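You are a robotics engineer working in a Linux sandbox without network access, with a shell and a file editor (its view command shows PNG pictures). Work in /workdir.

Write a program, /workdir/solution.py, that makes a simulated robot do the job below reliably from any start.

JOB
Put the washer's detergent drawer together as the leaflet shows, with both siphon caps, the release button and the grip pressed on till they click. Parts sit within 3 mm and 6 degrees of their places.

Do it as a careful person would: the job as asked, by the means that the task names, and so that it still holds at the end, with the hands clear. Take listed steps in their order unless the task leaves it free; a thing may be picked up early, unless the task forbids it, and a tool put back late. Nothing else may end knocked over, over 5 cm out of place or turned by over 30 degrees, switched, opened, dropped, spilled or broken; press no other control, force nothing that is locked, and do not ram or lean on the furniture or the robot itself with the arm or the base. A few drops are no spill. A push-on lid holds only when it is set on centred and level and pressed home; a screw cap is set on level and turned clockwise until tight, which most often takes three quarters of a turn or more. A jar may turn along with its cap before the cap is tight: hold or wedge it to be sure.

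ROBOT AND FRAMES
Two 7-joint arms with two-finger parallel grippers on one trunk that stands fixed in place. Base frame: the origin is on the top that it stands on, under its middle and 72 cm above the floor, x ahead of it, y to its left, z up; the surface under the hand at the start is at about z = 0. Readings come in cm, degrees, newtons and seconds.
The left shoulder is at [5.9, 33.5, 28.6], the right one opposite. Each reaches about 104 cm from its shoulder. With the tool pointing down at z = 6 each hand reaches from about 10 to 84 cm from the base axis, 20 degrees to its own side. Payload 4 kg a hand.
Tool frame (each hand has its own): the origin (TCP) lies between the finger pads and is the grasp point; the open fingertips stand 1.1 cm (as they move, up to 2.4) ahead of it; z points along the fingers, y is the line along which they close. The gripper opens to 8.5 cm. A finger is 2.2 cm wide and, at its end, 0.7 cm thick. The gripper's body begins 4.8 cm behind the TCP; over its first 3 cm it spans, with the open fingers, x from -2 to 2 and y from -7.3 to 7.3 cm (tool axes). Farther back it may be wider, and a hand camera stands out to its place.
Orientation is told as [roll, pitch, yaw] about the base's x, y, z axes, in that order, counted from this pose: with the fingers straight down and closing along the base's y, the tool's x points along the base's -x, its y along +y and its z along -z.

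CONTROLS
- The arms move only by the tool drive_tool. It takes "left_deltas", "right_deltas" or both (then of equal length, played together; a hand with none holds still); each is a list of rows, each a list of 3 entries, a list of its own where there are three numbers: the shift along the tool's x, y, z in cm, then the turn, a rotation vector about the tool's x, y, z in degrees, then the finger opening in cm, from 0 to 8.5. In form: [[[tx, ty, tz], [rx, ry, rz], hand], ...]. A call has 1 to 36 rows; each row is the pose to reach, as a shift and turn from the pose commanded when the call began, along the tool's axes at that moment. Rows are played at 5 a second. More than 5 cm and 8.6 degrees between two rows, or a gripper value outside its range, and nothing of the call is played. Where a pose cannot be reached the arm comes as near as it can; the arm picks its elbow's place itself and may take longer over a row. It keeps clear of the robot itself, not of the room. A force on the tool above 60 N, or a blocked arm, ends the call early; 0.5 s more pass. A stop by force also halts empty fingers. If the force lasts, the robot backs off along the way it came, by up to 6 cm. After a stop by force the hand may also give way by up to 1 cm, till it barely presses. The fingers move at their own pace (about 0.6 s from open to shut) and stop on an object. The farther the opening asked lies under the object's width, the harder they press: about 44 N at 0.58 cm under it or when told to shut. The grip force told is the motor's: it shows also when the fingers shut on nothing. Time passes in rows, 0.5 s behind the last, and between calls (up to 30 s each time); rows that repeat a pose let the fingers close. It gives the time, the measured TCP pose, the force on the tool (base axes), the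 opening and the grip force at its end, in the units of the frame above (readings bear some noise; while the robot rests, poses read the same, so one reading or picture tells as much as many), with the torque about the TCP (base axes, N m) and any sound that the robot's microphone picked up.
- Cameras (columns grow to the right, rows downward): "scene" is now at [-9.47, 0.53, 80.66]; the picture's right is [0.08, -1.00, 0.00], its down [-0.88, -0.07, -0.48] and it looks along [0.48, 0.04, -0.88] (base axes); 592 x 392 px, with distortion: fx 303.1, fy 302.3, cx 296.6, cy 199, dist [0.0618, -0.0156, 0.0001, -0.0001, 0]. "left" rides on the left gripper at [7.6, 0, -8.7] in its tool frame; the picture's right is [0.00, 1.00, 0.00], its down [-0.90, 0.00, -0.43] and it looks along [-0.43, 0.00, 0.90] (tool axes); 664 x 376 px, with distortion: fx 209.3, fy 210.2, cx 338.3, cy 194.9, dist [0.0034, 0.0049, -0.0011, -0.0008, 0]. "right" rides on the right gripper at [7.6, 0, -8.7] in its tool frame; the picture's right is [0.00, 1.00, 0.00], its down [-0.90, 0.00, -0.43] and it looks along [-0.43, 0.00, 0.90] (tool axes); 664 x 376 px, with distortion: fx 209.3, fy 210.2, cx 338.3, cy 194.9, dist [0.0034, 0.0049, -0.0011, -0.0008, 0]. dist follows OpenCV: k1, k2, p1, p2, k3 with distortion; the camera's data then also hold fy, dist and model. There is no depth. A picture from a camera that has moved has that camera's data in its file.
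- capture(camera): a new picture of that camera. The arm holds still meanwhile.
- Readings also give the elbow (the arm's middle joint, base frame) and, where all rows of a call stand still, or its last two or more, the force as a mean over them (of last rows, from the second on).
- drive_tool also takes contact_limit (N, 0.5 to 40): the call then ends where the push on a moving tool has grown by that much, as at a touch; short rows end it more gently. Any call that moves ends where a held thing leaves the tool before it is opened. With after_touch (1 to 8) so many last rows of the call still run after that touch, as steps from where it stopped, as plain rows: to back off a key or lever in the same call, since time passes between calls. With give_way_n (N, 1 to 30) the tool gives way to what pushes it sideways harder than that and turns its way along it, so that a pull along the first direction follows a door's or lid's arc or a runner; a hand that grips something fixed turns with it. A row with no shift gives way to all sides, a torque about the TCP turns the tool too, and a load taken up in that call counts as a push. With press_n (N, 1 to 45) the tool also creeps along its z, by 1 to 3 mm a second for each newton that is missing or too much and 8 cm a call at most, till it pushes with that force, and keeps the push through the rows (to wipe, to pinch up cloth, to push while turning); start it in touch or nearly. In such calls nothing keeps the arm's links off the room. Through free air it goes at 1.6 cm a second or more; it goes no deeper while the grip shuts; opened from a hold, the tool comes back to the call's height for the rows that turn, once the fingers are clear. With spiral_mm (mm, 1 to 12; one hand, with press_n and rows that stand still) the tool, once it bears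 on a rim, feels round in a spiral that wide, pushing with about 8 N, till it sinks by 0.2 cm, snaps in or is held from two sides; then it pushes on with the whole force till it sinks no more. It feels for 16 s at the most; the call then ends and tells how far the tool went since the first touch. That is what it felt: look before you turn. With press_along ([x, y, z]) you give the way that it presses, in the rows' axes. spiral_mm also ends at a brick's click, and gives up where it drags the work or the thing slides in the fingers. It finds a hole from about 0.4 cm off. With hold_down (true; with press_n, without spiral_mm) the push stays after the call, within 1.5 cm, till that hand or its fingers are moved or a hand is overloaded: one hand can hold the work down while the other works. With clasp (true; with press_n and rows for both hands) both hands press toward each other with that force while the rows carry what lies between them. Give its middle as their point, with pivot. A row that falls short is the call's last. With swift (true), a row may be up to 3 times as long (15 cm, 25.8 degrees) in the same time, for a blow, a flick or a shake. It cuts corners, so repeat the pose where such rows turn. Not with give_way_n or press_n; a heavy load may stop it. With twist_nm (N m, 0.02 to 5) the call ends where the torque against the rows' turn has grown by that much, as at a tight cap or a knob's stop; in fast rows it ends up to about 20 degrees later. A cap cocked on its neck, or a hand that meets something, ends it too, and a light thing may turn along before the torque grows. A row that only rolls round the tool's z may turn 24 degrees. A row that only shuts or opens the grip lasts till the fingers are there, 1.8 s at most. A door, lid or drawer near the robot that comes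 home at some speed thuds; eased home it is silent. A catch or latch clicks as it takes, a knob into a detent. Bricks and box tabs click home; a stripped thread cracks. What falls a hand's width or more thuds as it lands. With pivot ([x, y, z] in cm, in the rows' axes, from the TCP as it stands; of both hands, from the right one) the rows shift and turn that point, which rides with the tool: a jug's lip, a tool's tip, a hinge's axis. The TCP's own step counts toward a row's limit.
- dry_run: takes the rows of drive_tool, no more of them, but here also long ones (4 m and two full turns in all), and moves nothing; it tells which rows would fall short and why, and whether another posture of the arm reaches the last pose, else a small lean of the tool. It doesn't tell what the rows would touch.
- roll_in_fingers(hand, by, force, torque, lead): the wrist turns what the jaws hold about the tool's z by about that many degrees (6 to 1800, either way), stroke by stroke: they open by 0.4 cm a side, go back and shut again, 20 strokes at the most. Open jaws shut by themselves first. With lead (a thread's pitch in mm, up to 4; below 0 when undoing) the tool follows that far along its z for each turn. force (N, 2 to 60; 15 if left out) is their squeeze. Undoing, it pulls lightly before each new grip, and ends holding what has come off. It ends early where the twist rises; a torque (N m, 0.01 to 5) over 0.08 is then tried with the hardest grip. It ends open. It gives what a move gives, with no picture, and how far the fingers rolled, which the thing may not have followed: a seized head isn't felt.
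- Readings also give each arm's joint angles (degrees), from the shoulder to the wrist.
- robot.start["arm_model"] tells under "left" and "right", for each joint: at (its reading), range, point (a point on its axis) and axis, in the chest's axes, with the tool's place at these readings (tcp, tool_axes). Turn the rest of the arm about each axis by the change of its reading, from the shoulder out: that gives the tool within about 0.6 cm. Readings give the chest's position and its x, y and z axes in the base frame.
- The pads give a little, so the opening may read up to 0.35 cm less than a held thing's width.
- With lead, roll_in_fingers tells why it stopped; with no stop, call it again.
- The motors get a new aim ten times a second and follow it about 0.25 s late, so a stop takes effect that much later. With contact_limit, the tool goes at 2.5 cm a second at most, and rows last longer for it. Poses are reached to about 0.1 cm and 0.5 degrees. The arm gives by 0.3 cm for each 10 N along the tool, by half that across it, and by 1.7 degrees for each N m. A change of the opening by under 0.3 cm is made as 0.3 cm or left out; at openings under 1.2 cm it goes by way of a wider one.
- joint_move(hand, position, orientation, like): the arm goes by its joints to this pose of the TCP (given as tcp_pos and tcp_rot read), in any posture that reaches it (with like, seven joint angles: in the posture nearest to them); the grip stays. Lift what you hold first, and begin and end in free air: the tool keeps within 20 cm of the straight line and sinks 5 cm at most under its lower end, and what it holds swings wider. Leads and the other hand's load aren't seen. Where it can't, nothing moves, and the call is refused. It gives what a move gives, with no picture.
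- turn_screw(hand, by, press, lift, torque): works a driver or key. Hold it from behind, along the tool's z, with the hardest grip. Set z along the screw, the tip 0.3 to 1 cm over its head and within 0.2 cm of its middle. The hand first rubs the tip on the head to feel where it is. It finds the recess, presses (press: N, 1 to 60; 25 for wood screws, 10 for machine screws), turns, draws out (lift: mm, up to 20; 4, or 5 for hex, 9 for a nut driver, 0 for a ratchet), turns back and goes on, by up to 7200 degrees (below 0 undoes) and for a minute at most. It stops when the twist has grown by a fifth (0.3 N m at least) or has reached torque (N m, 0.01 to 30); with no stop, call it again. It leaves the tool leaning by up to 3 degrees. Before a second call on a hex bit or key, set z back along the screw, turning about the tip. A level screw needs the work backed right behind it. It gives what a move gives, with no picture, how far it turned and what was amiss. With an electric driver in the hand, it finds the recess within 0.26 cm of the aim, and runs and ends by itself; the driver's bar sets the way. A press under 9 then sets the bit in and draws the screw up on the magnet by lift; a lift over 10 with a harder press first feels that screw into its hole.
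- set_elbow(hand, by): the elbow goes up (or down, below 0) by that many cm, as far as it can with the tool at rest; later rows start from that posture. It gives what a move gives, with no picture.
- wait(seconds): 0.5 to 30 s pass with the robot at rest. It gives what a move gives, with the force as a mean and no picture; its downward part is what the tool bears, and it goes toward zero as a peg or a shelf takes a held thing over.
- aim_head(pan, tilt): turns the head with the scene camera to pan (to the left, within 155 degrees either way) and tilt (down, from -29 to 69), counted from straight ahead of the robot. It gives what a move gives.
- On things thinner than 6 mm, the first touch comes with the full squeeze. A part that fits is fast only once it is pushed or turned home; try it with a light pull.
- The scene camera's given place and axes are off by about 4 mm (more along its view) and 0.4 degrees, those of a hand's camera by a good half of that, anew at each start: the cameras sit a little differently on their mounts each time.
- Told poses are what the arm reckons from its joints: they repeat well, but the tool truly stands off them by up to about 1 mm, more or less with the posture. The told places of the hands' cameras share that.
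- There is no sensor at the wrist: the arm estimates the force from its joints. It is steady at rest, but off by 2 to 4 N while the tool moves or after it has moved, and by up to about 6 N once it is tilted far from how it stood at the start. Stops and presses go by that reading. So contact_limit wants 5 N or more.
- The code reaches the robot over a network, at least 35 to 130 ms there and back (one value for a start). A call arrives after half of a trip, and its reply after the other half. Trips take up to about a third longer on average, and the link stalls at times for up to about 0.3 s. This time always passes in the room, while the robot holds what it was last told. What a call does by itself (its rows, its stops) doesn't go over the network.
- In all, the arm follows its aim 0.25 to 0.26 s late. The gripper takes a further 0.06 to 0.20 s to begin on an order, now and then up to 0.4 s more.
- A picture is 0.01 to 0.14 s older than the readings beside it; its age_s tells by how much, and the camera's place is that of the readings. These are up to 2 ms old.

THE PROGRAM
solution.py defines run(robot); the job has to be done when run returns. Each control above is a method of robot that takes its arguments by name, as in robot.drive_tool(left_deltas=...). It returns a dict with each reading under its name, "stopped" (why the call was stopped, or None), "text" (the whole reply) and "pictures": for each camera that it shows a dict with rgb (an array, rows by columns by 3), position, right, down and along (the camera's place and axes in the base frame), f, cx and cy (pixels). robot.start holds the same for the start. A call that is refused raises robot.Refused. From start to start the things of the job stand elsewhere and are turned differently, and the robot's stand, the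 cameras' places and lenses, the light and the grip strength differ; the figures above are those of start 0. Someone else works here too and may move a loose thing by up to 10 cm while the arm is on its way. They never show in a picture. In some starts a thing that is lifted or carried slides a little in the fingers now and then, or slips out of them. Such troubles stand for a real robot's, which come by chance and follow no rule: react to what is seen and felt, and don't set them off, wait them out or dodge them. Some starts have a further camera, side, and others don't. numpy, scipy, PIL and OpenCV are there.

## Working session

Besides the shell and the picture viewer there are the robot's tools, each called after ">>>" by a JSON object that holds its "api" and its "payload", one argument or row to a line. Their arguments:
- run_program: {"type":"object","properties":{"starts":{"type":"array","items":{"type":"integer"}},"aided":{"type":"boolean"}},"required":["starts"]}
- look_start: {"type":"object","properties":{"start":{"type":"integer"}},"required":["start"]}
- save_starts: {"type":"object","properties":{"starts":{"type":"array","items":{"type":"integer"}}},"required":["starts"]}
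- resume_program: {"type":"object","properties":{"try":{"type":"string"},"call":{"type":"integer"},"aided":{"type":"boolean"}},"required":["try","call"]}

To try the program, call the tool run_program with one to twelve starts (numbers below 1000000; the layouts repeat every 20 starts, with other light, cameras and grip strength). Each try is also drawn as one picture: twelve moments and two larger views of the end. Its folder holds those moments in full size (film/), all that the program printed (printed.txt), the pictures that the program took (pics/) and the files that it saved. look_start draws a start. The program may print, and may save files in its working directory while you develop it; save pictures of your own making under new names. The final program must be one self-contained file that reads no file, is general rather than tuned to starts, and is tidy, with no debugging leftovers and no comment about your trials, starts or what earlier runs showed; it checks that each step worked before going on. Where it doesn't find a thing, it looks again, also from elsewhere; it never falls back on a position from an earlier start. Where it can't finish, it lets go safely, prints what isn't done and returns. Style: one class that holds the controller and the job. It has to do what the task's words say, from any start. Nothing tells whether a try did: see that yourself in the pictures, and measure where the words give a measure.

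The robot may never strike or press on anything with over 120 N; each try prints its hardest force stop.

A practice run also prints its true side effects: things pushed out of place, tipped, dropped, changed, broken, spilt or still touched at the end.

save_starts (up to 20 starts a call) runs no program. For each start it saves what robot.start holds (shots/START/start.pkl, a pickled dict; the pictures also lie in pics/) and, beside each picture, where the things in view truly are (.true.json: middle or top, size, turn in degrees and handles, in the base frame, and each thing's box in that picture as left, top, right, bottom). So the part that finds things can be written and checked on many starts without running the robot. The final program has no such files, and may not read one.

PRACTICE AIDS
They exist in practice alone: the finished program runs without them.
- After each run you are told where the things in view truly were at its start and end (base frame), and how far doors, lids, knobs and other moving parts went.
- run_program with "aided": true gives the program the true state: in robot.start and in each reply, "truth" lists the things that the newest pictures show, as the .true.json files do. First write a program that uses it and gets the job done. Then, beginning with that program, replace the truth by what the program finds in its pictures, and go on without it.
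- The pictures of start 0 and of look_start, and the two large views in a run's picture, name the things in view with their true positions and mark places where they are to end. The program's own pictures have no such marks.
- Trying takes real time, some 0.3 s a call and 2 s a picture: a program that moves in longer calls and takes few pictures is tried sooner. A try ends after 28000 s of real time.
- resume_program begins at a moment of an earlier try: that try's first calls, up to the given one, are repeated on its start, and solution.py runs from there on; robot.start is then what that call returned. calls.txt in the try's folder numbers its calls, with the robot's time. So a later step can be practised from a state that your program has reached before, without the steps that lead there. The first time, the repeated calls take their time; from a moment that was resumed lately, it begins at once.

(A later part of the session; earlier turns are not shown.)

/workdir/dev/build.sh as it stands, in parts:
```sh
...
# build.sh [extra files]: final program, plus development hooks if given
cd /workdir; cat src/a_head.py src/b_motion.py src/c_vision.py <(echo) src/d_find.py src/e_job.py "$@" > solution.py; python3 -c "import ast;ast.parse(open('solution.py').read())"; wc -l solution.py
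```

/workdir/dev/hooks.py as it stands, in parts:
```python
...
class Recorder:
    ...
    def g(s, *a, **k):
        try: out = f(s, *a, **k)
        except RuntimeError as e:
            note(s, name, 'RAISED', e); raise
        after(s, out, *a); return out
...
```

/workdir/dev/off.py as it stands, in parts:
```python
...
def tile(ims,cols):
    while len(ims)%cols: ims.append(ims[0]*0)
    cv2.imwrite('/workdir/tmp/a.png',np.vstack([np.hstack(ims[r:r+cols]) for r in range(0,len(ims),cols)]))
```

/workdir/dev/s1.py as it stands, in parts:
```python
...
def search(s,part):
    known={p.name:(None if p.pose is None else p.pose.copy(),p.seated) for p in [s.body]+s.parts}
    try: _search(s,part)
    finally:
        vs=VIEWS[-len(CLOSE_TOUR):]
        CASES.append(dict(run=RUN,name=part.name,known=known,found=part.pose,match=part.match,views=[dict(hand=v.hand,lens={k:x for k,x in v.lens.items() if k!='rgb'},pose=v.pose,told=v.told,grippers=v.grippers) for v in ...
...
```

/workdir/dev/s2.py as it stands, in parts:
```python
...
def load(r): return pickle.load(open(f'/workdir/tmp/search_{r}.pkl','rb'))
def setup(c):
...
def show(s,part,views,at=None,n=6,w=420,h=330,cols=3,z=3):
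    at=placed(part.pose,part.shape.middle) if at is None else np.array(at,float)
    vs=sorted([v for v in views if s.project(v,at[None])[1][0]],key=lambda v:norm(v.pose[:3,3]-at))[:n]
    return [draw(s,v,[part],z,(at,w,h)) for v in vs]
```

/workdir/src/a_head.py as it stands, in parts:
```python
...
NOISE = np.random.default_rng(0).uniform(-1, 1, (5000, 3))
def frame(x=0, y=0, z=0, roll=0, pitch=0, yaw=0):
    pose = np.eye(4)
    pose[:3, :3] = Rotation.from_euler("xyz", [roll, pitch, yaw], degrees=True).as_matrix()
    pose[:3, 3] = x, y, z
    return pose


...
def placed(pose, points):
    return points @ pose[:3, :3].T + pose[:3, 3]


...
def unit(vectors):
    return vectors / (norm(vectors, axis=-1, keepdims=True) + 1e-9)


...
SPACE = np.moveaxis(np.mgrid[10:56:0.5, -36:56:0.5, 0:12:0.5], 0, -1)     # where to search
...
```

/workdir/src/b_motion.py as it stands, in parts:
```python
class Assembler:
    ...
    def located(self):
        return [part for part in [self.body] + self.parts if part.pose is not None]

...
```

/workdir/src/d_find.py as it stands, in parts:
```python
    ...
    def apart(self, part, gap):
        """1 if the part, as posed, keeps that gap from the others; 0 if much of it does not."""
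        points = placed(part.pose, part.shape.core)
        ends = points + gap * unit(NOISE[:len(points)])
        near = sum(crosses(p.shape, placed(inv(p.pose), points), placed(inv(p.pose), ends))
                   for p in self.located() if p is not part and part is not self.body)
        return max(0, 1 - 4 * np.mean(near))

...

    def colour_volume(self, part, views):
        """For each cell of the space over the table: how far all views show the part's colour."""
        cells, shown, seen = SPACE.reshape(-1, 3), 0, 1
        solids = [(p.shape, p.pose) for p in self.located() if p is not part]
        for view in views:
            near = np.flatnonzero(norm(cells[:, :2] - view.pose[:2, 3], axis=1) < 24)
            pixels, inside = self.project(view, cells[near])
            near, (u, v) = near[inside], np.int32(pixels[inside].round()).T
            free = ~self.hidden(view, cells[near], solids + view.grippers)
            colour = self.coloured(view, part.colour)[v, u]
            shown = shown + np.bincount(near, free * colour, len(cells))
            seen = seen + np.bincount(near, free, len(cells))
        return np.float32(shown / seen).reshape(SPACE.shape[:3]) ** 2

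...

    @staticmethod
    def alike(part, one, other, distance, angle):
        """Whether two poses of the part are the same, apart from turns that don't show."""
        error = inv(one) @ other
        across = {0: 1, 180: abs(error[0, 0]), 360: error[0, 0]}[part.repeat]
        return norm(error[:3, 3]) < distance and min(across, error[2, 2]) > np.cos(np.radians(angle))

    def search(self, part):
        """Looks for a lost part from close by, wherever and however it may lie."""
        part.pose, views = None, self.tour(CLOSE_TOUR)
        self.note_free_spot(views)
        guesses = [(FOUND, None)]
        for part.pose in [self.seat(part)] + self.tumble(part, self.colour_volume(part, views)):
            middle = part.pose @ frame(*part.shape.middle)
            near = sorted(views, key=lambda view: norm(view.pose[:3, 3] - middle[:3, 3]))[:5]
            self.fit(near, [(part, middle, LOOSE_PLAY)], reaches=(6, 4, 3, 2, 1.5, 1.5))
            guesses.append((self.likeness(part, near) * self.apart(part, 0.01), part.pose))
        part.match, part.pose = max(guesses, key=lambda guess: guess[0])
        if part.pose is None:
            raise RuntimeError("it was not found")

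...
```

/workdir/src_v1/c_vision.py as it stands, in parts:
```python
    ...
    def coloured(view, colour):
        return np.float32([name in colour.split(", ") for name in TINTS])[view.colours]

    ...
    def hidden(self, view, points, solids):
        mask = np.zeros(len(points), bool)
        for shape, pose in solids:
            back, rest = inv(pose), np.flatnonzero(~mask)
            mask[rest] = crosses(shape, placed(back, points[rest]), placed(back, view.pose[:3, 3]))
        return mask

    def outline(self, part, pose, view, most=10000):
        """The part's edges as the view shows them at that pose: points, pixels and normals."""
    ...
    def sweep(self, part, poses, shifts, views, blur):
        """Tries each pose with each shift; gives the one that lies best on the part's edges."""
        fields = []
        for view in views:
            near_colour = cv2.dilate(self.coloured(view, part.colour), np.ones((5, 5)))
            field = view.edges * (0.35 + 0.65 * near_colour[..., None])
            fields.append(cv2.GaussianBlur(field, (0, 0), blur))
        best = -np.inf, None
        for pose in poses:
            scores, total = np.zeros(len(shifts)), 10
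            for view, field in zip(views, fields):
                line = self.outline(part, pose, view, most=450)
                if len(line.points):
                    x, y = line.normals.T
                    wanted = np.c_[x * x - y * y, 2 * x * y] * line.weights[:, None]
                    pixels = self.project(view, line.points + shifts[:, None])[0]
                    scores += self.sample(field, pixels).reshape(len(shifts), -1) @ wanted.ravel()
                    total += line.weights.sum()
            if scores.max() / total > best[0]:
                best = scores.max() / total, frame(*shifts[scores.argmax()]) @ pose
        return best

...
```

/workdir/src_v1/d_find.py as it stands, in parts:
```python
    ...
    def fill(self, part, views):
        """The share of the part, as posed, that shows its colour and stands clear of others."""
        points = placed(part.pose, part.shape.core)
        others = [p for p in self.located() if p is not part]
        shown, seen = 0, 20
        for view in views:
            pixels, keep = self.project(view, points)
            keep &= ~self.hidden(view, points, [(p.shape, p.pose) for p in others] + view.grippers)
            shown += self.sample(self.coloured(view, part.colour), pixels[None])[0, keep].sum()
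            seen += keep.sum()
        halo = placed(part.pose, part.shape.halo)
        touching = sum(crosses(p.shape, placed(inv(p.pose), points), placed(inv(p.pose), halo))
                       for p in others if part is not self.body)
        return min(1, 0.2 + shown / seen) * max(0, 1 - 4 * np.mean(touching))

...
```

View /workdir/tmp/a.png

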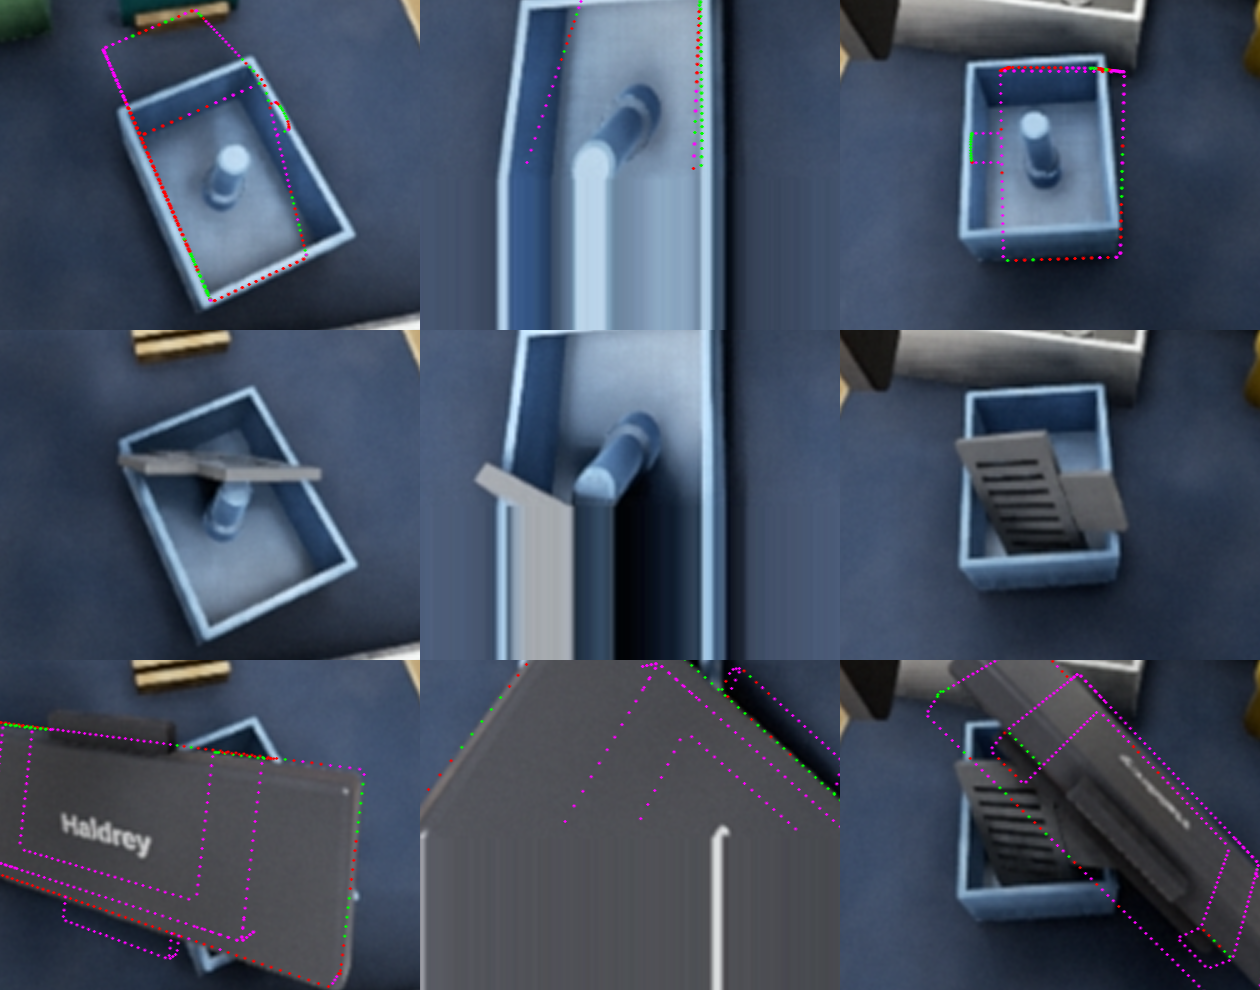

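```bash
cd /workdir && python3 - <<'EOF'
def sub(f,a,b):
    s=open(f).read(); assert s.count(a)==1,(f,a,s.count(a)); open(f,'w').write(s.replace(a,b))
C,D='src/c_vision.py','src/d_find.py'
sub(C,'''        fields = []
        for view in views:
            near_colour = cv2.dilate(self.coloured(view, part.colour), np.ones((5, 5)))
            field = view.edges * (0.35 + 0.65 * near_colour[..., None])
            fields.append(cv2.GaussianBlur(field, (0, 0), blur))
        best = -np.inf, None
''','''        fields = [self.own_edges(part, view, blur) for view in views]
        best = -np.inf, None
''')
sub(C,'''    @staticmethod
    def project(''','''    def own_edges(self, part, view, blur):
        """The view's edge field, blurred, and weakened away from the part's colour."""
        near_colour = cv2.dilate(self.coloured(view, part.colour), np.ones((5, 5)))
        return cv2.GaussianBlur(view.edges * (0.35 + 0.65 * near_colour[..., None]), (0, 0), blur)

    @staticmethod
    def project(''')
s=open(D).read()
i,j=s.index('    def colour_volume('),s.index('    @staticmethod\n    def alike')
s=s[:i]+'''    def traces(self, part, views):
        """For each cell of the space over the table: how far the views agree that it has the
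        part's colour, and a quadratic form that tells so for an edge in any direction."""
        cells = SPACE.reshape(-1, 3)
        solids = [(p.shape, p.pose) for p in self.located() if p is not part]
        sums = np.zeros((len(cells), 11), np.float32)
        for view in views:
            pixels, inside = self.project(view, cells)
            near = np.flatnonzero(inside & (norm(cells[:, :2] - view.pose[:2, 3], axis=1) < 24))
            near = near[~self.hidden(view, cells[near], solids + view.grippers)]
            u, v = np.int32(pixels[near].round()).T
            cosine, sine = self.own_edges(part, view, blur=2.5)[v, u].T[..., None, None]
            sight = unit(cells[near] - view.pose[:3, 3])
            x, y = np.cross(view.pose[:3, 1], sight), np.cross(sight, view.pose[:3, 0])
            form = (cosine * (y[..., None] * y[:, None] - x[..., None] * x[:, None])
                    - 2 * sine * x[..., None] * y[:, None])
            colour = self.coloured(view, part.colour)[v, u]
            sums[near] += np.c_[np.ones(len(near)), colour, form.reshape(-1, 9)]
        means = sums[:, 1:] / (sums[:, :1] + 1)
        return means[:, 0] ** 2, means[:, 1:]

    def tumble(self, part, colour, forms):
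        """Tries the part in the space at random, ever more finely; gives its best poses."""
        shape, size, count = part.shape, norm(part.shape.half), COUNT
        marks = self.chance.choice(len(shape.point), 100, p=shape.length / shape.length.sum())
        shell = NOISE[:50] / abs(NOISE[:50]).max(1, keepdims=True) * (shape.half + 1)
        points = np.vstack([shape.hull[marks], shape.core[:50], shell + shape.middle]) - shape.middle
        volume = colour.reshape(SPACE.shape[:3])
        blobs = gaussian_filter(volume, 0.7 * size) - gaussian_filter(volume, 1.5 * size)
        odds = np.float64(blobs.clip(1e-6).ravel()) ** 2
        places = self.chance.choice(SPACE.reshape(-1, 3), count, p=odds / odds.sum())
        turns, scores = Rotation.random(count, self.chance).as_matrix(), np.full(count, -1.0)
        for scale in np.geomspace(S0, S1, STEPS):
            shifts, spins = self.chance.normal(0, scale / 2, (2, count, 3))
            tried = places + shifts, Rotation.from_rotvec(1.5 * spins / size).as_matrix() @ turns
            cells = (points @ tried[1].swapaxes(1, 2) + tried[0][:, None] - SPACE[0, 0, 0]) * 2
            cells = np.ravel_multi_index(np.int32(cells.round()).T, volume.shape, mode="clip").T
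            ways = shape.along[marks] @ tried[1].swapaxes(1, 2)
            on_edges = forms[cells[:, :100]].reshape(count, -1, 3, 3)
            results = LAMBDA * np.einsum("npi,npij,npj->n", ways, on_edges, ways) / 100
            results += colour[cells[:, 100:]] @ np.repeat([0.02, -0.012], 50)
            better = results > scores
            places[better], turns[better], scores[better] = (v[better] for v in (*tried, results))
        poses = []
        for k in np.argsort(-scores)[:1000]:
            pose = frame(*places[k] - turns[k] @ shape.middle)
            pose[:3, :3] = turns[k]
            if len(poses) < 40 and not any(self.alike(part, pose, other, 1, 20) for other in poses):
                poses.append(pose)
        return poses

'''+s[j:]
s=s.replace("self.tumble(part, self.colour_volume(part, views))","self.tumble(part, *self.traces(part, views))")
open(D,'w').write(s)
EOF
cat > tmp/t.py <<'EOF'
exec(open('/workdir/dev/s2.py').read())
C=load('018_start21'); T=[]
# labelled: standing parts in the first tour, plus fallen ones that were found
for k,names in ((0,['softener insert','bleach insert','prewash insert','blue siphon cap','liquid gate','outlet grid','release button','front','grip']),(2,[None]),(3,[None]),(4,[None]),(5,[None]),(7,[None]),(8,[None])):
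    for n in names:
        c=dict(C[k]); c['name']=n or c['name']; s,p,v=setup(c); t=time.process_time()
        truth=c['known'][n][0] if n and n!=C[k]['name'] else C[k]['found'] if k in (2,3,4) else frame(30.4,-3.9,.9,yaw=14) if k==0 else None
        T.append((c,truth,[np.float16(x) for x in s.traces(p,v)])); print(k,p.name,'%.1f'%(time.process_time()-t),end='; ')
pickle.dump(T,open('/workdir/tmp/traces.pkl','wb'))
EOF
time python3 tmp/t.py
```

```text
0 softener insert 12.0; 0 bleach insert 10.7; 0 prewash insert 11.0; 0 blue siphon cap 11.4; 0 liquid gate 11.2; 0 outlet grid 11.3; 0 release button 11.4; 0 front 11.4; 0 grip 11.5; 2 prewash insert 10.9; 3 liquid gate 11.5; 4 liquid gate 11.8; 5 outlet grid 11.5; 7 front 11.2; 8 front 10.6; 
real	2m58.165s
user	2m44.368s
sys	0m10.840s
```

```bash
cd /workdir && cat > dev/s3.py <<'EOF'
exec(open('/workdir/dev/s2.py').read())
T=pickle.load(open('/workdir/tmp/traces.pkl','rb'))
def bare(c):
    c=dict(c,views=[]); return setup(c)[:2]
for arg in sys.argv[1:]:
    COUNT,S0,S1,STEPS,LAMBDA=2000,1.5,.15,50,3; exec(arg); out=[]; t=time.process_time()
    for c,truth,tr in T:
        if truth is None: continue
        s,p=bare(c); poses=s.tumble(p,*[np.float32(x) for x in tr])
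        ok=[i for i,q in enumerate(poses) if s.alike(p,truth,q,.8,12)]
        out.append('%s:%s'%(p.name[:4],ok[0] if ok else '-'))
    print(arg,*out,'%.1fs'%((time.process_time()-t)/len(out)),flush=True)
EOF
(python3 dev/s3.py "LAMBDA=0" "LAMBDA=3" > tmp/o1 &  python3 dev/s3.py "LAMBDA=10" "LAMBDA=40" > tmp/o2; wait); cat tmp/o1 tmp/o2
```

```text
LAMBDA=0 soft:- blea:- prew:- blue:4 liqu:- outl:- rele:0 fron:- grip:- prew:5 liqu:0 liqu:- 1.4s
LAMBDA=3 soft:6 blea:- prew:- blue:0 liqu:0 outl:- rele:8 fron:- grip:- prew:0 liqu:6 liqu:0 1.4s
LAMBDA=10 soft:2 blea:- prew:0 blue:- liqu:0 outl:- rele:18 fron:- grip:- prew:0 liqu:0 liqu:0 1.3s
LAMBDA=40 soft:2 blea:- prew:0 blue:2 liqu:0 outl:- rele:17 fron:- grip:- prew:0 liqu:- liqu:1 1.4s
```

```bash
cd /workdir && cat > tmp/t.py <<'EOF'
sys_argv=__import__('sys').argv; del sys_argv[1:]
exec(open('/workdir/dev/s3.py').read())
COUNT,S0,S1,STEPS,LAMBDA=2000,1.5,.15,50,10
ims=[]
for c,truth,tr in T:
    s,p=bare(c); col,F=[np.float32(x) for x in tr]; sh=p.shape; size=norm(sh.half)
    def sc(pose):
        ix=lambda P:np.ravel_multi_index(np.int32(((placed(pose,P)-SPACE[0,0,0])*2).round()).T,SPACE.shape[:3],mode='clip')
        w=sh.along@pose[:3,:3].T
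        shell = NOISE[:200] / abs(NOISE[:200]).max(1, keepdims=True) * (sh.half + 1)+sh.middle
        return np.array([np.einsum('pi,pij,pj,p',w,F[ix(sh.hull)].reshape(-1,3,3),w,sh.length)/sh.length.sum(),col[ix(sh.core)].mean(),col[ix(shell)].mean()])
    vol=col.reshape(SPACE.shape[:3]); b=(gaussian_filter(vol,.7*size)-gaussian_filter(vol,1.5*size)).clip(1e-6)**2; b/=b.sum()
    P=s.tumble(p,col,F)
    print('%-8s'%p.name[:8],*(('truth',sc(truth),'odds %.3f'%b[norm(SPACE-placed(truth,sh.middle),axis=3)<1.5].sum()) if truth is not None else ()),'best',sc(P[0]),placed(P[0],sh.middle),P[0][:3,2])
    ims.append(cv2.resize(np.uint8(255*np.vstack([vol.max(2),b.sum(2)/b.sum(2).max()])),None,fx=1.5,fy=1.5))
tile(ims,5)
EOF
python3 tmp/t.py
```

```text
softener truth [0.18 0.37 0.14] odds 0.052 best [0.18 0.4  0.17] [30.46 -3.78  2.67] [-0.04  0.05 -1.  ]
bleach i truth [0.17 0.61 0.22] odds 0.009 best [0.16 0.61 0.2 ] [40.73 13.01  4.12] [0.   0.04 1.  ]
prewash  truth [0.16 0.59 0.11] odds 0.094 best [0.15 0.58 0.11] [ 40.64 -16.47   4.35] [-0.1   0.04  0.99]
blue sip truth [0.1  0.64 0.07] odds 0.039 best [0.1  0.67 0.06] [40.99 21.77  3.91] [-0.05 -0.1   0.99]
liquid g truth [0.11 0.27 0.02] odds 0.060 best [0.11 0.28 0.02] [ 30.78 -13.96   4.4 ] [-0.06  0.03  1.  ]
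outlet g truth [0.09 0.32 0.07] odds 0.036 best [0.18 0.52 0.15] [34.03 12.48 -0.61] [-0.    0.96 -0.27]
release  truth [0.07 0.57 0.07] odds 0.121 best [0.12 0.51 0.06] [ 21.06 -16.89   3.38] [ 0.62 -0.06  0.78]
front    truth [0.09 0.28 0.07] odds 0.017 best [0.07 0.28 0.08] [26.17 33.75  3.59] [ 0.12 -0.1   0.99]
grip     truth [0.23 0.47 0.08] odds 0.002 best [0.22 0.49 0.07] [36.45 39.95  3.  ] [-0.02  0.33 -0.95]
prewash  truth [0.09 0.44 0.11] odds 0.048 best [0.08 0.44 0.1 ] [23.23 -7.06  5.14] [-0.75  0.02  0.66]
liquid g truth [0.1  0.52 0.04] odds 0.095 best [0.09 0.55 0.05] [29.91 -2.51  5.72] [-0.48 -0.81  0.33]
liquid g truth [0.19 0.68 0.08] odds 0.170 best [0.2  0.68 0.08] [44.52 -3.32  1.24] [-1.   -0.02  0.06]
outlet g best [0.2  0.36 0.1 ] [33.99 18.61 -0.68] [-0.01 -0.68  0.73]
front    best [0.07 0.54 0.18] [34.64 -4.62  7.06] [-0.16 -0.81  0.57]
front    best [0.05 0.59 0.16] [34.43 -4.49  4.49] [ 0.27  0.84 -0.46]
```

View /workdir/tmp/a.png

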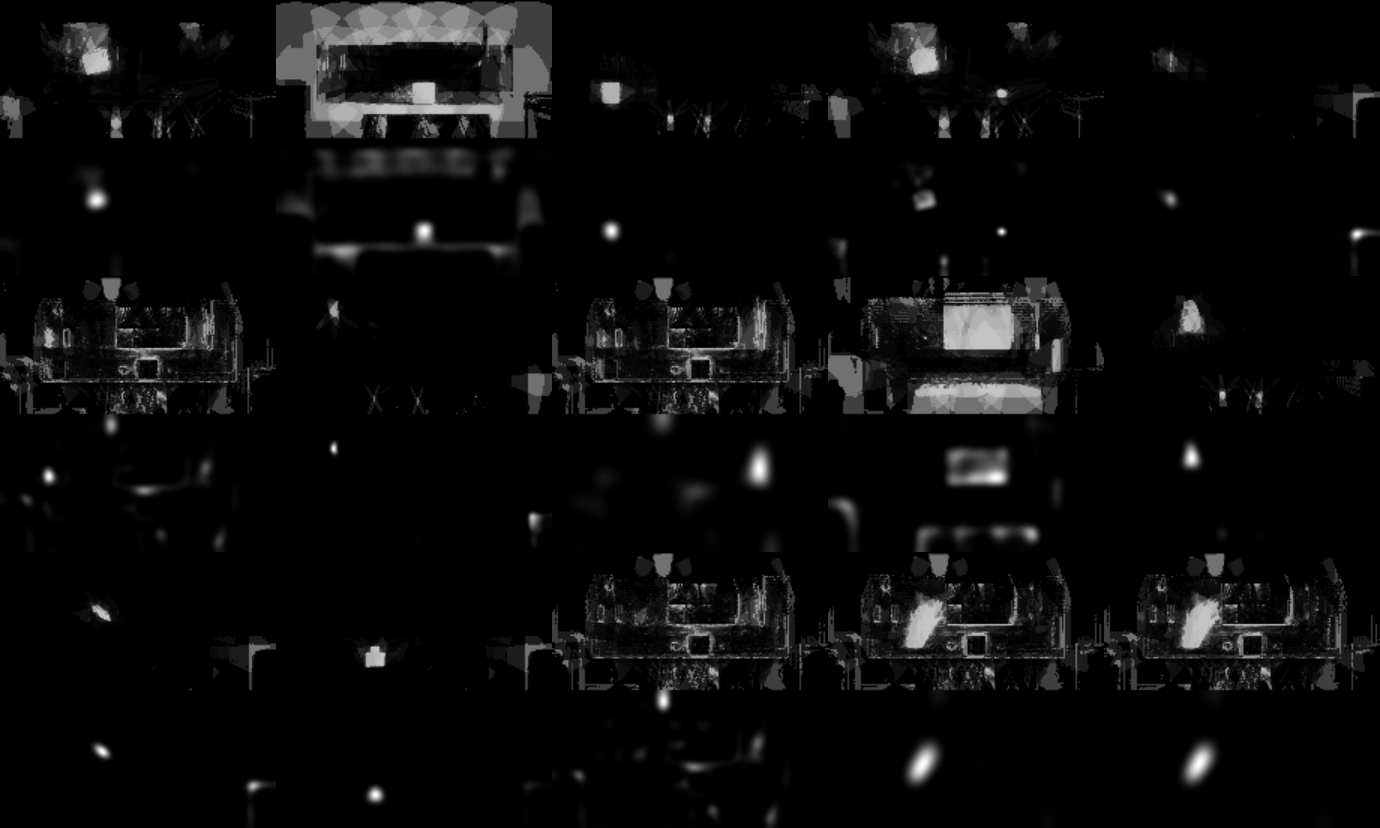

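```bash
cd /workdir && python3 - <<'EOF'
D='src/d_find.py'
s=open(D).read()
i,j=s.index('    def tumble('),s.index('    @staticmethod\n    def alike')
s=s[:i]+'''    def tumble(self, part, places, turns, colour, forms):
        """Shifts and turns the part at random from each of these places of its middle and
        turns, ever more finely, to suit its traces; gives the best poses that differ."""
        shape = part.shape
        marks = self.chance.choice(len(shape.point), 100, p=shape.length / shape.length.sum())
        shell = NOISE[:50] / abs(NOISE[:50]).max(1, keepdims=True) * (shape.half + 1)
        points = np.vstack([shape.hull[marks] - shape.middle, shape.core[:50] - shape.middle, shell])
        scores = np.full(len(places), -np.inf)
        for scale in np.geomspace(S0, S1, STEPS):
            shifts, spins = self.chance.normal(0, scale, (2, len(places), 3))
            tried = places + shifts, Rotation.from_rotvec(SPIN * spins / norm(shape.half)).as_matrix() @ turns
            moved = points @ tried[1].swapaxes(1, 2) + tried[0][:, None]
            cells = np.int32((2 * (moved - SPACE[0, 0, 0])).round())
            cells = np.ravel_multi_index(cells.T, SPACE.shape[:3], mode="clip").T
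            ways = shape.along[marks] @ tried[1].swapaxes(1, 2)
            upward = (UP + tried[1][:, 2] @ (shape.face_a + shape.face_b)[marks].T).clip(0, UP + 1) / (UP + 1)
            results = LAMBDA / 100 * np.einsum("np,npi,npij,npj->n", upward, ways, forms[cells[:, :100]].reshape(-1, 100, 3, 3), ways)
            results += colour[cells[:, 100:]] @ np.repeat([0.02, -0.012], 50)
            results += np.minimum(moved[:, :100, 2].min(1), 0)
            better = results > scores
            places[better], turns[better], scores[better] = (v[better] for v in (*tried, results))
        poses = []
        for k in np.argsort(-scores)[:1000]:
            pose = frame(*places[k] - turns[k] @ shape.middle)
            pose[:3, :3] = turns[k]
            if len(poses) < 40 and not any(self.alike(part, pose, other, 0.7, 15) for other in poses):
                poses.append(pose)
        return poses

    def likely_poses(self, part, colour, forms):
        """Tumbles the part where its colour stands out, then anew from the best poses' flips."""
        volume, size = colour.reshape(SPACE.shape[:3]), norm(part.shape.half)
        blobs = gaussian_filter(volume, BLOB * size) - gaussian_filter(volume, 2 * BLOB * size)
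        odds = np.float64(blobs.clip(1e-6).ravel()) ** 2
        places = self.chance.choice(SPACE.reshape(-1, 3), COUNT, p=odds / odds.sum())
        turns = Rotation.random(len(places), self.chance).as_matrix()
        poses = np.repeat(self.tumble(part, places, turns, colour, forms), AGAIN, 0)
        flips = np.array([np.diag(d) for d in ((1, 1, 1), (1, -1, -1), (-1, 1, -1), (-1, -1, 1))]) if FLIP else Rotation.create_group("O").as_matrix()
        turns = poses[:, :3, :3] @ flips[np.arange(len(poses)) % len(flips)]
        return self.tumble(part, poses[:, :3] @ (*part.shape.middle, 1), turns, colour, forms)

'''+s[j:]
s=s.replace("self.tumble(part, *self.traces(part, views))","self.likely_poses(part, *self.traces(part, views))")
open(D,'w').write(s)
EOF
sed -i 's/COUNT,S0,S1,STEPS,LAMBDA=2000,1.5,.15,50,3;/COUNT,S0,S1,STEPS,LAMBDA,UP,BLOB,AGAIN,FLIP,SPIN=3000,.75,.08,60,10,1,.7,72,1,1.5;/; s/s.tumble(/s.likely_poses(/' dev/s3.py
(python3 dev/s3.py "UP=1" "UP=.5" "UP=2" "BLOB=.4" > tmp/o1 &  python3 dev/s3.py "FLIP=0" "LAMBDA=5" "LAMBDA=20" "S0=1.2" > tmp/o2; wait); cat tmp/o1 tmp/o2
```

```text
UP=1 soft:0 blea:1 prew:0 blue:10 liqu:10 outl:- rele:- fron:13 grip:1 prew:0 liqu:5 liqu:0 5.8s
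UP=.5 soft:0 blea:0 prew:0 blue:6 liqu:10 outl:- rele:12 fron:5 grip:1 prew:0 liqu:11 liqu:0 5.7s
UP=2 soft:0 blea:0 prew:0 blue:2 liqu:1 outl:- rele:- fron:4 grip:3 prew:0 liqu:1 liqu:0 5.9s
BLOB=.4 soft:0 blea:0 prew:0 blue:2 liqu:7 outl:- rele:- fron:5 grip:1 prew:0 liqu:4 liqu:0 6.1s
FLIP=0 soft:0 blea:0 prew:0 blue:6 liqu:7 outl:- rele:17 fron:6 grip:1 prew:0 liqu:8 liqu:0 5.9s
LAMBDA=5 soft:1 blea:0 prew:0 blue:0 liqu:7 outl:- rele:16 fron:12 grip:2 prew:0 liqu:2 liqu:0 5.7s
LAMBDA=20 soft:0 blea:0 prew:0 blue:- liqu:5 outl:- rele:- fron:9 grip:1 prew:0 liqu:4 liqu:0 6.0s
S0=1.2 soft:0 blea:1 prew:0 blue:8 liqu:8 outl:- rele:21 fron:12 grip:2 prew:0 liqu:6 liqu:0 6.1s
```

```bash
cd /workdir && python3 - <<'EOF'
def sub(f,a,b):
    s=open(f).read(); assert s.count(a)==1,(f,a,s.count(a)); open(f,'w').write(s.replace(a,b))
D='src/d_find.py'
sub(D,'''        solids = [(p.shape, p.pose) for p in self.located() if p is not part]
        sums = np.zeros((len(cells), 11), np.float32)
        for view in views:
            pixels, inside = self.project(view, cells)
''','''        others = [p for p in self.located() if p is not part]
        solids = [(p.shape, p.pose) for p in others]
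        sums = np.zeros((len(cells), 11), np.float32)
        for view in views:
            free = np.ones(view.colours.shape, np.uint8)
            for other in others:
                u, v = np.int32(self.outline(other, other.pose, view).pixels.round()).T
                free[v, u] = 0
            free = cv2.erode(free, np.ones((7, 7)))
            pixels, inside = self.project(view, cells)
''')
sub(D,'''            sums[near] += np.c_[np.ones(len(near)), colour, form.reshape(-1, 9)]
''','''            sums[near] += free[v, u, None] * np.c_[np.ones(len(near)), colour, form.reshape(-1, 9)]
''')
sub(D,'''            if len(poses) < 40 and not any(self.alike(part, pose, other, 0.7, 15) for other in poses):
                poses.append(pose)
''','''            near = [other for other in poses if norm(placed(other, shape.middle) - places[k]) < 3]
            if len(poses) < 40 and len(near) < NEAR and not any(self.alike(part, pose, other, 0.7, 15) for other in near):
                poses.append(pose)
''')
sub(D,"np.argsort(-scores)[:1000]","np.argsort(-scores)")
EOF
cat > dev/s4.py <<'EOF'
exec(open('/workdir/dev/s2.py').read())
T=pickle.load(open('/workdir/tmp/traces.pkl','rb')); k=int(sys.argv[1]); out=[]
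for c,truth,tr in T[k::2]:
    s,p,v=setup(c); out.append((c,truth,[np.float16(x) for x in s.traces(p,v)]))
pickle.dump(out,open(f'/workdir/tmp/traces{k}.pkl','wb'))
EOF
(python3 dev/s4.py 0 & python3 dev/s4.py 1; wait); python3 -c "
import pickle
a,b=[pickle.load(open(f'/workdir/tmp/traces{k}.pkl','rb')) for k in (0,1)]; T=[0]*(len(a)+len(b)); T[::2]=a; T[1::2]=b; pickle.dump(T,open('/workdir/tmp/traces.pkl','wb'))"; rm tmp/traces[01].pkl
sed -i 's/FLIP,SPIN=3000,.75,.08,60,10,1,.7,72,1,1.5;/FLIP,SPIN,NEAR=3000,.75,.08,60,6,1.5,.5,72,1,1.5,20;/' dev/s3.py
(python3 dev/s3.py "UP=1.5" "LAMBDA=4" "SPIN=2.5" > tmp/o1 &  python3 dev/s3.py "FLIP=0" "LAMBDA=10" "BLOB=.7" > tmp/o2; wait); cat tmp/o1 tmp/o2
```

```text
UP=1.5 soft:0 blea:0 prew:0 blue:0 liqu:4 outl:0 rele:18 fron:8 grip:2 prew:0 liqu:0 liqu:0 7.1s
LAMBDA=4 soft:0 blea:0 prew:0 blue:0 liqu:2 outl:34 rele:8 fron:19 grip:3 prew:0 liqu:3 liqu:0 7.0s
SPIN=2.5 soft:1 blea:0 prew:0 blue:0 liqu:3 outl:1 rele:18 fron:7 grip:2 prew:0 liqu:0 liqu:0 7.0s
FLIP=0 soft:0 blea:0 prew:0 blue:0 liqu:0 outl:0 rele:15 fron:10 grip:1 prew:0 liqu:0 liqu:0 7.1s
LAMBDA=10 soft:0 blea:0 prew:0 blue:3 liqu:1 outl:4 rele:19 fron:3 grip:2 prew:0 liqu:4 liqu:0 7.0s
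BLOB=.7 soft:1 blea:0 prew:0 blue:0 liqu:0 outl:0 rele:15 fron:11 grip:2 prew:0 liqu:1 liqu:0 7.0s
```

```bash
cd /workdir && cat > dev/s5.py <<'EOF'
exec(open('/workdir/dev/s2.py').read())
T=pickle.load(open('/workdir/tmp/traces.pkl','rb')); k=int(sys.argv[1])
COUNT,S0,S1,STEPS,LAMBDA,UP,BLOB,AGAIN,FLIP,SPIN,NEAR=3000,.75,.08,60,6,1.5,.5,72,0,1.5,20
ims=[]
for n,(c,truth,tr) in list(enumerate(T))[k::2]:
    s,p,v=setup(c); s.traces=lambda *a:[np.float32(x) for x in tr]; t=time.process_time(); G=[]
    lk=s.likeness; s.likeness=lambda p,v:(G.append((lk(p,v)*s.apart(p,.01),p.match,p.pose)),lk(p,v))[1]
    try: s.search(p)
    except RuntimeError: pass
    G.sort(key=lambda g:-g[0]); b=G[0]; nx=[g for g in G if not s.alike(p,b[2],g[2],.5,8)][0]
    print(n,'%-8s'%p.name[:8],'%.2f (%.2f) next %.2f'%(b[0],b[1],nx[0]),placed(b[2],p.shape.middle),b[2][:3,2],'' if truth is None else 'OK' if s.alike(p,truth,b[2],.3,4) else 'WRONG','next',placed(nx[2],p.shape.middle),nx[2][:3,2],'%.0fs'%(time.process_time()-t),flush=True)
    if truth is None: p.pose=b[2]; ims+=show(s,p,v,n=3,z=2)
pickle.dump(ims,open(f'/workdir/tmp/ims{k}.pkl','wb'))
EOF
(python3 dev/s5.py 0 > tmp/o1 & python3 dev/s5.py 1 > tmp/o2; wait); sort -n tmp/o1 tmp/o2; python3 -c "
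exec(open('/workdir/dev/s2.py').read()); tile(sum([pickle.load(open(f'/workdir/tmp/ims{k}.pkl','rb')) for k in (0,1)],[]),3)"
```

```text
0 softener 0.83 (0.89) next 0.74 [30.42 -3.88  2.49] [-0.  0. -1.] WRONG next [30.4  -3.87  3.83] [ 0. -0.  1.] 18s
1 bleach i 0.83 (0.83) next 0.75 [40.63 13.07  3.86] [ 0. -0.  1.] OK next [40.64 12.96  2.53] [ 0.   -0.08 -1.  ] 17s
2 prewash  0.76 (0.76) next 0.60 [ 40.7  -16.45   4.04] [-0. -0.  1.] OK next [ 40.73 -17.     2.46] [ 0.01 -0.12 -0.99] 16s
4 liquid g 0.52 (0.70) next 0.43 [ 30.44 -13.94   4.21] [0.01 0.   1.  ] OK next [43.55 49.73  0.63] [ 0.    1.   -0.03] 12s
6 release  0.65 (0.65) next 0.49 [ 21.4  -16.95   2.47] [-0.    0.01  1.  ] OK next [ 20.75 -17.18   2.69] [0.61 0.2  0.76] 12s
8 grip     0.68 (0.68) next 0.68 [36.49 40.02  2.12] [0.   1.   0.02] WRONG next [36.49 40.02  2.12] [-0.   -1.   -0.01] 12s
10 liquid g 0.68 (0.68) next 0.58 [29.71 -2.61  5.36] [-0.41 -0.84  0.36] OK next [29.73 -2.5   5.19] [-0.52 -0.11 -0.85] 13s
12 outlet g 0.44 (0.56) next 0.40 [34.24  9.3   3.62] [ 0. -0. -1.]  next [34.24 10.14  3.63] [ 0.   -0.03 -1.  ] 12s
14 front    0.65 (0.65) next 0.54 [34.51 -4.72  7.06] [-0.07 -0.73  0.68]  next [34.61 -4.04  6.37] [ 0.08  0.74 -0.67] 15sTraceback (most recent call last):
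  File "/workdir/dev/s5.py", line 8, in <module>
    try: s.search(p)
         ~~~~~~~~^^^
  File "<string>", line 909, in search
  File "<string>", line 296, in seat
ValueError: matmul: Input operand 0 does not have enough dimensions (has 0, gufunc core with signature (n?,k),(k,m?)->(n?,m?) requires 1)
Traceback (most recent call last):
  File "<string>", line 2, in <module>
    exec(open('/workdir/dev/s2.py').read()); tile(sum([pickle.load(open(f'/workdir/tmp/ims{k}.pkl','rb')) for k in (0,1)],[]),3)
                                                                   ~~~~^^^^^^^^^^^^^^^^^^^^^^^^^^^^^^^^^
FileNotFoundError: [Errno 2] No such file or directory: '/workdir/tmp/ims1.pkl'
```

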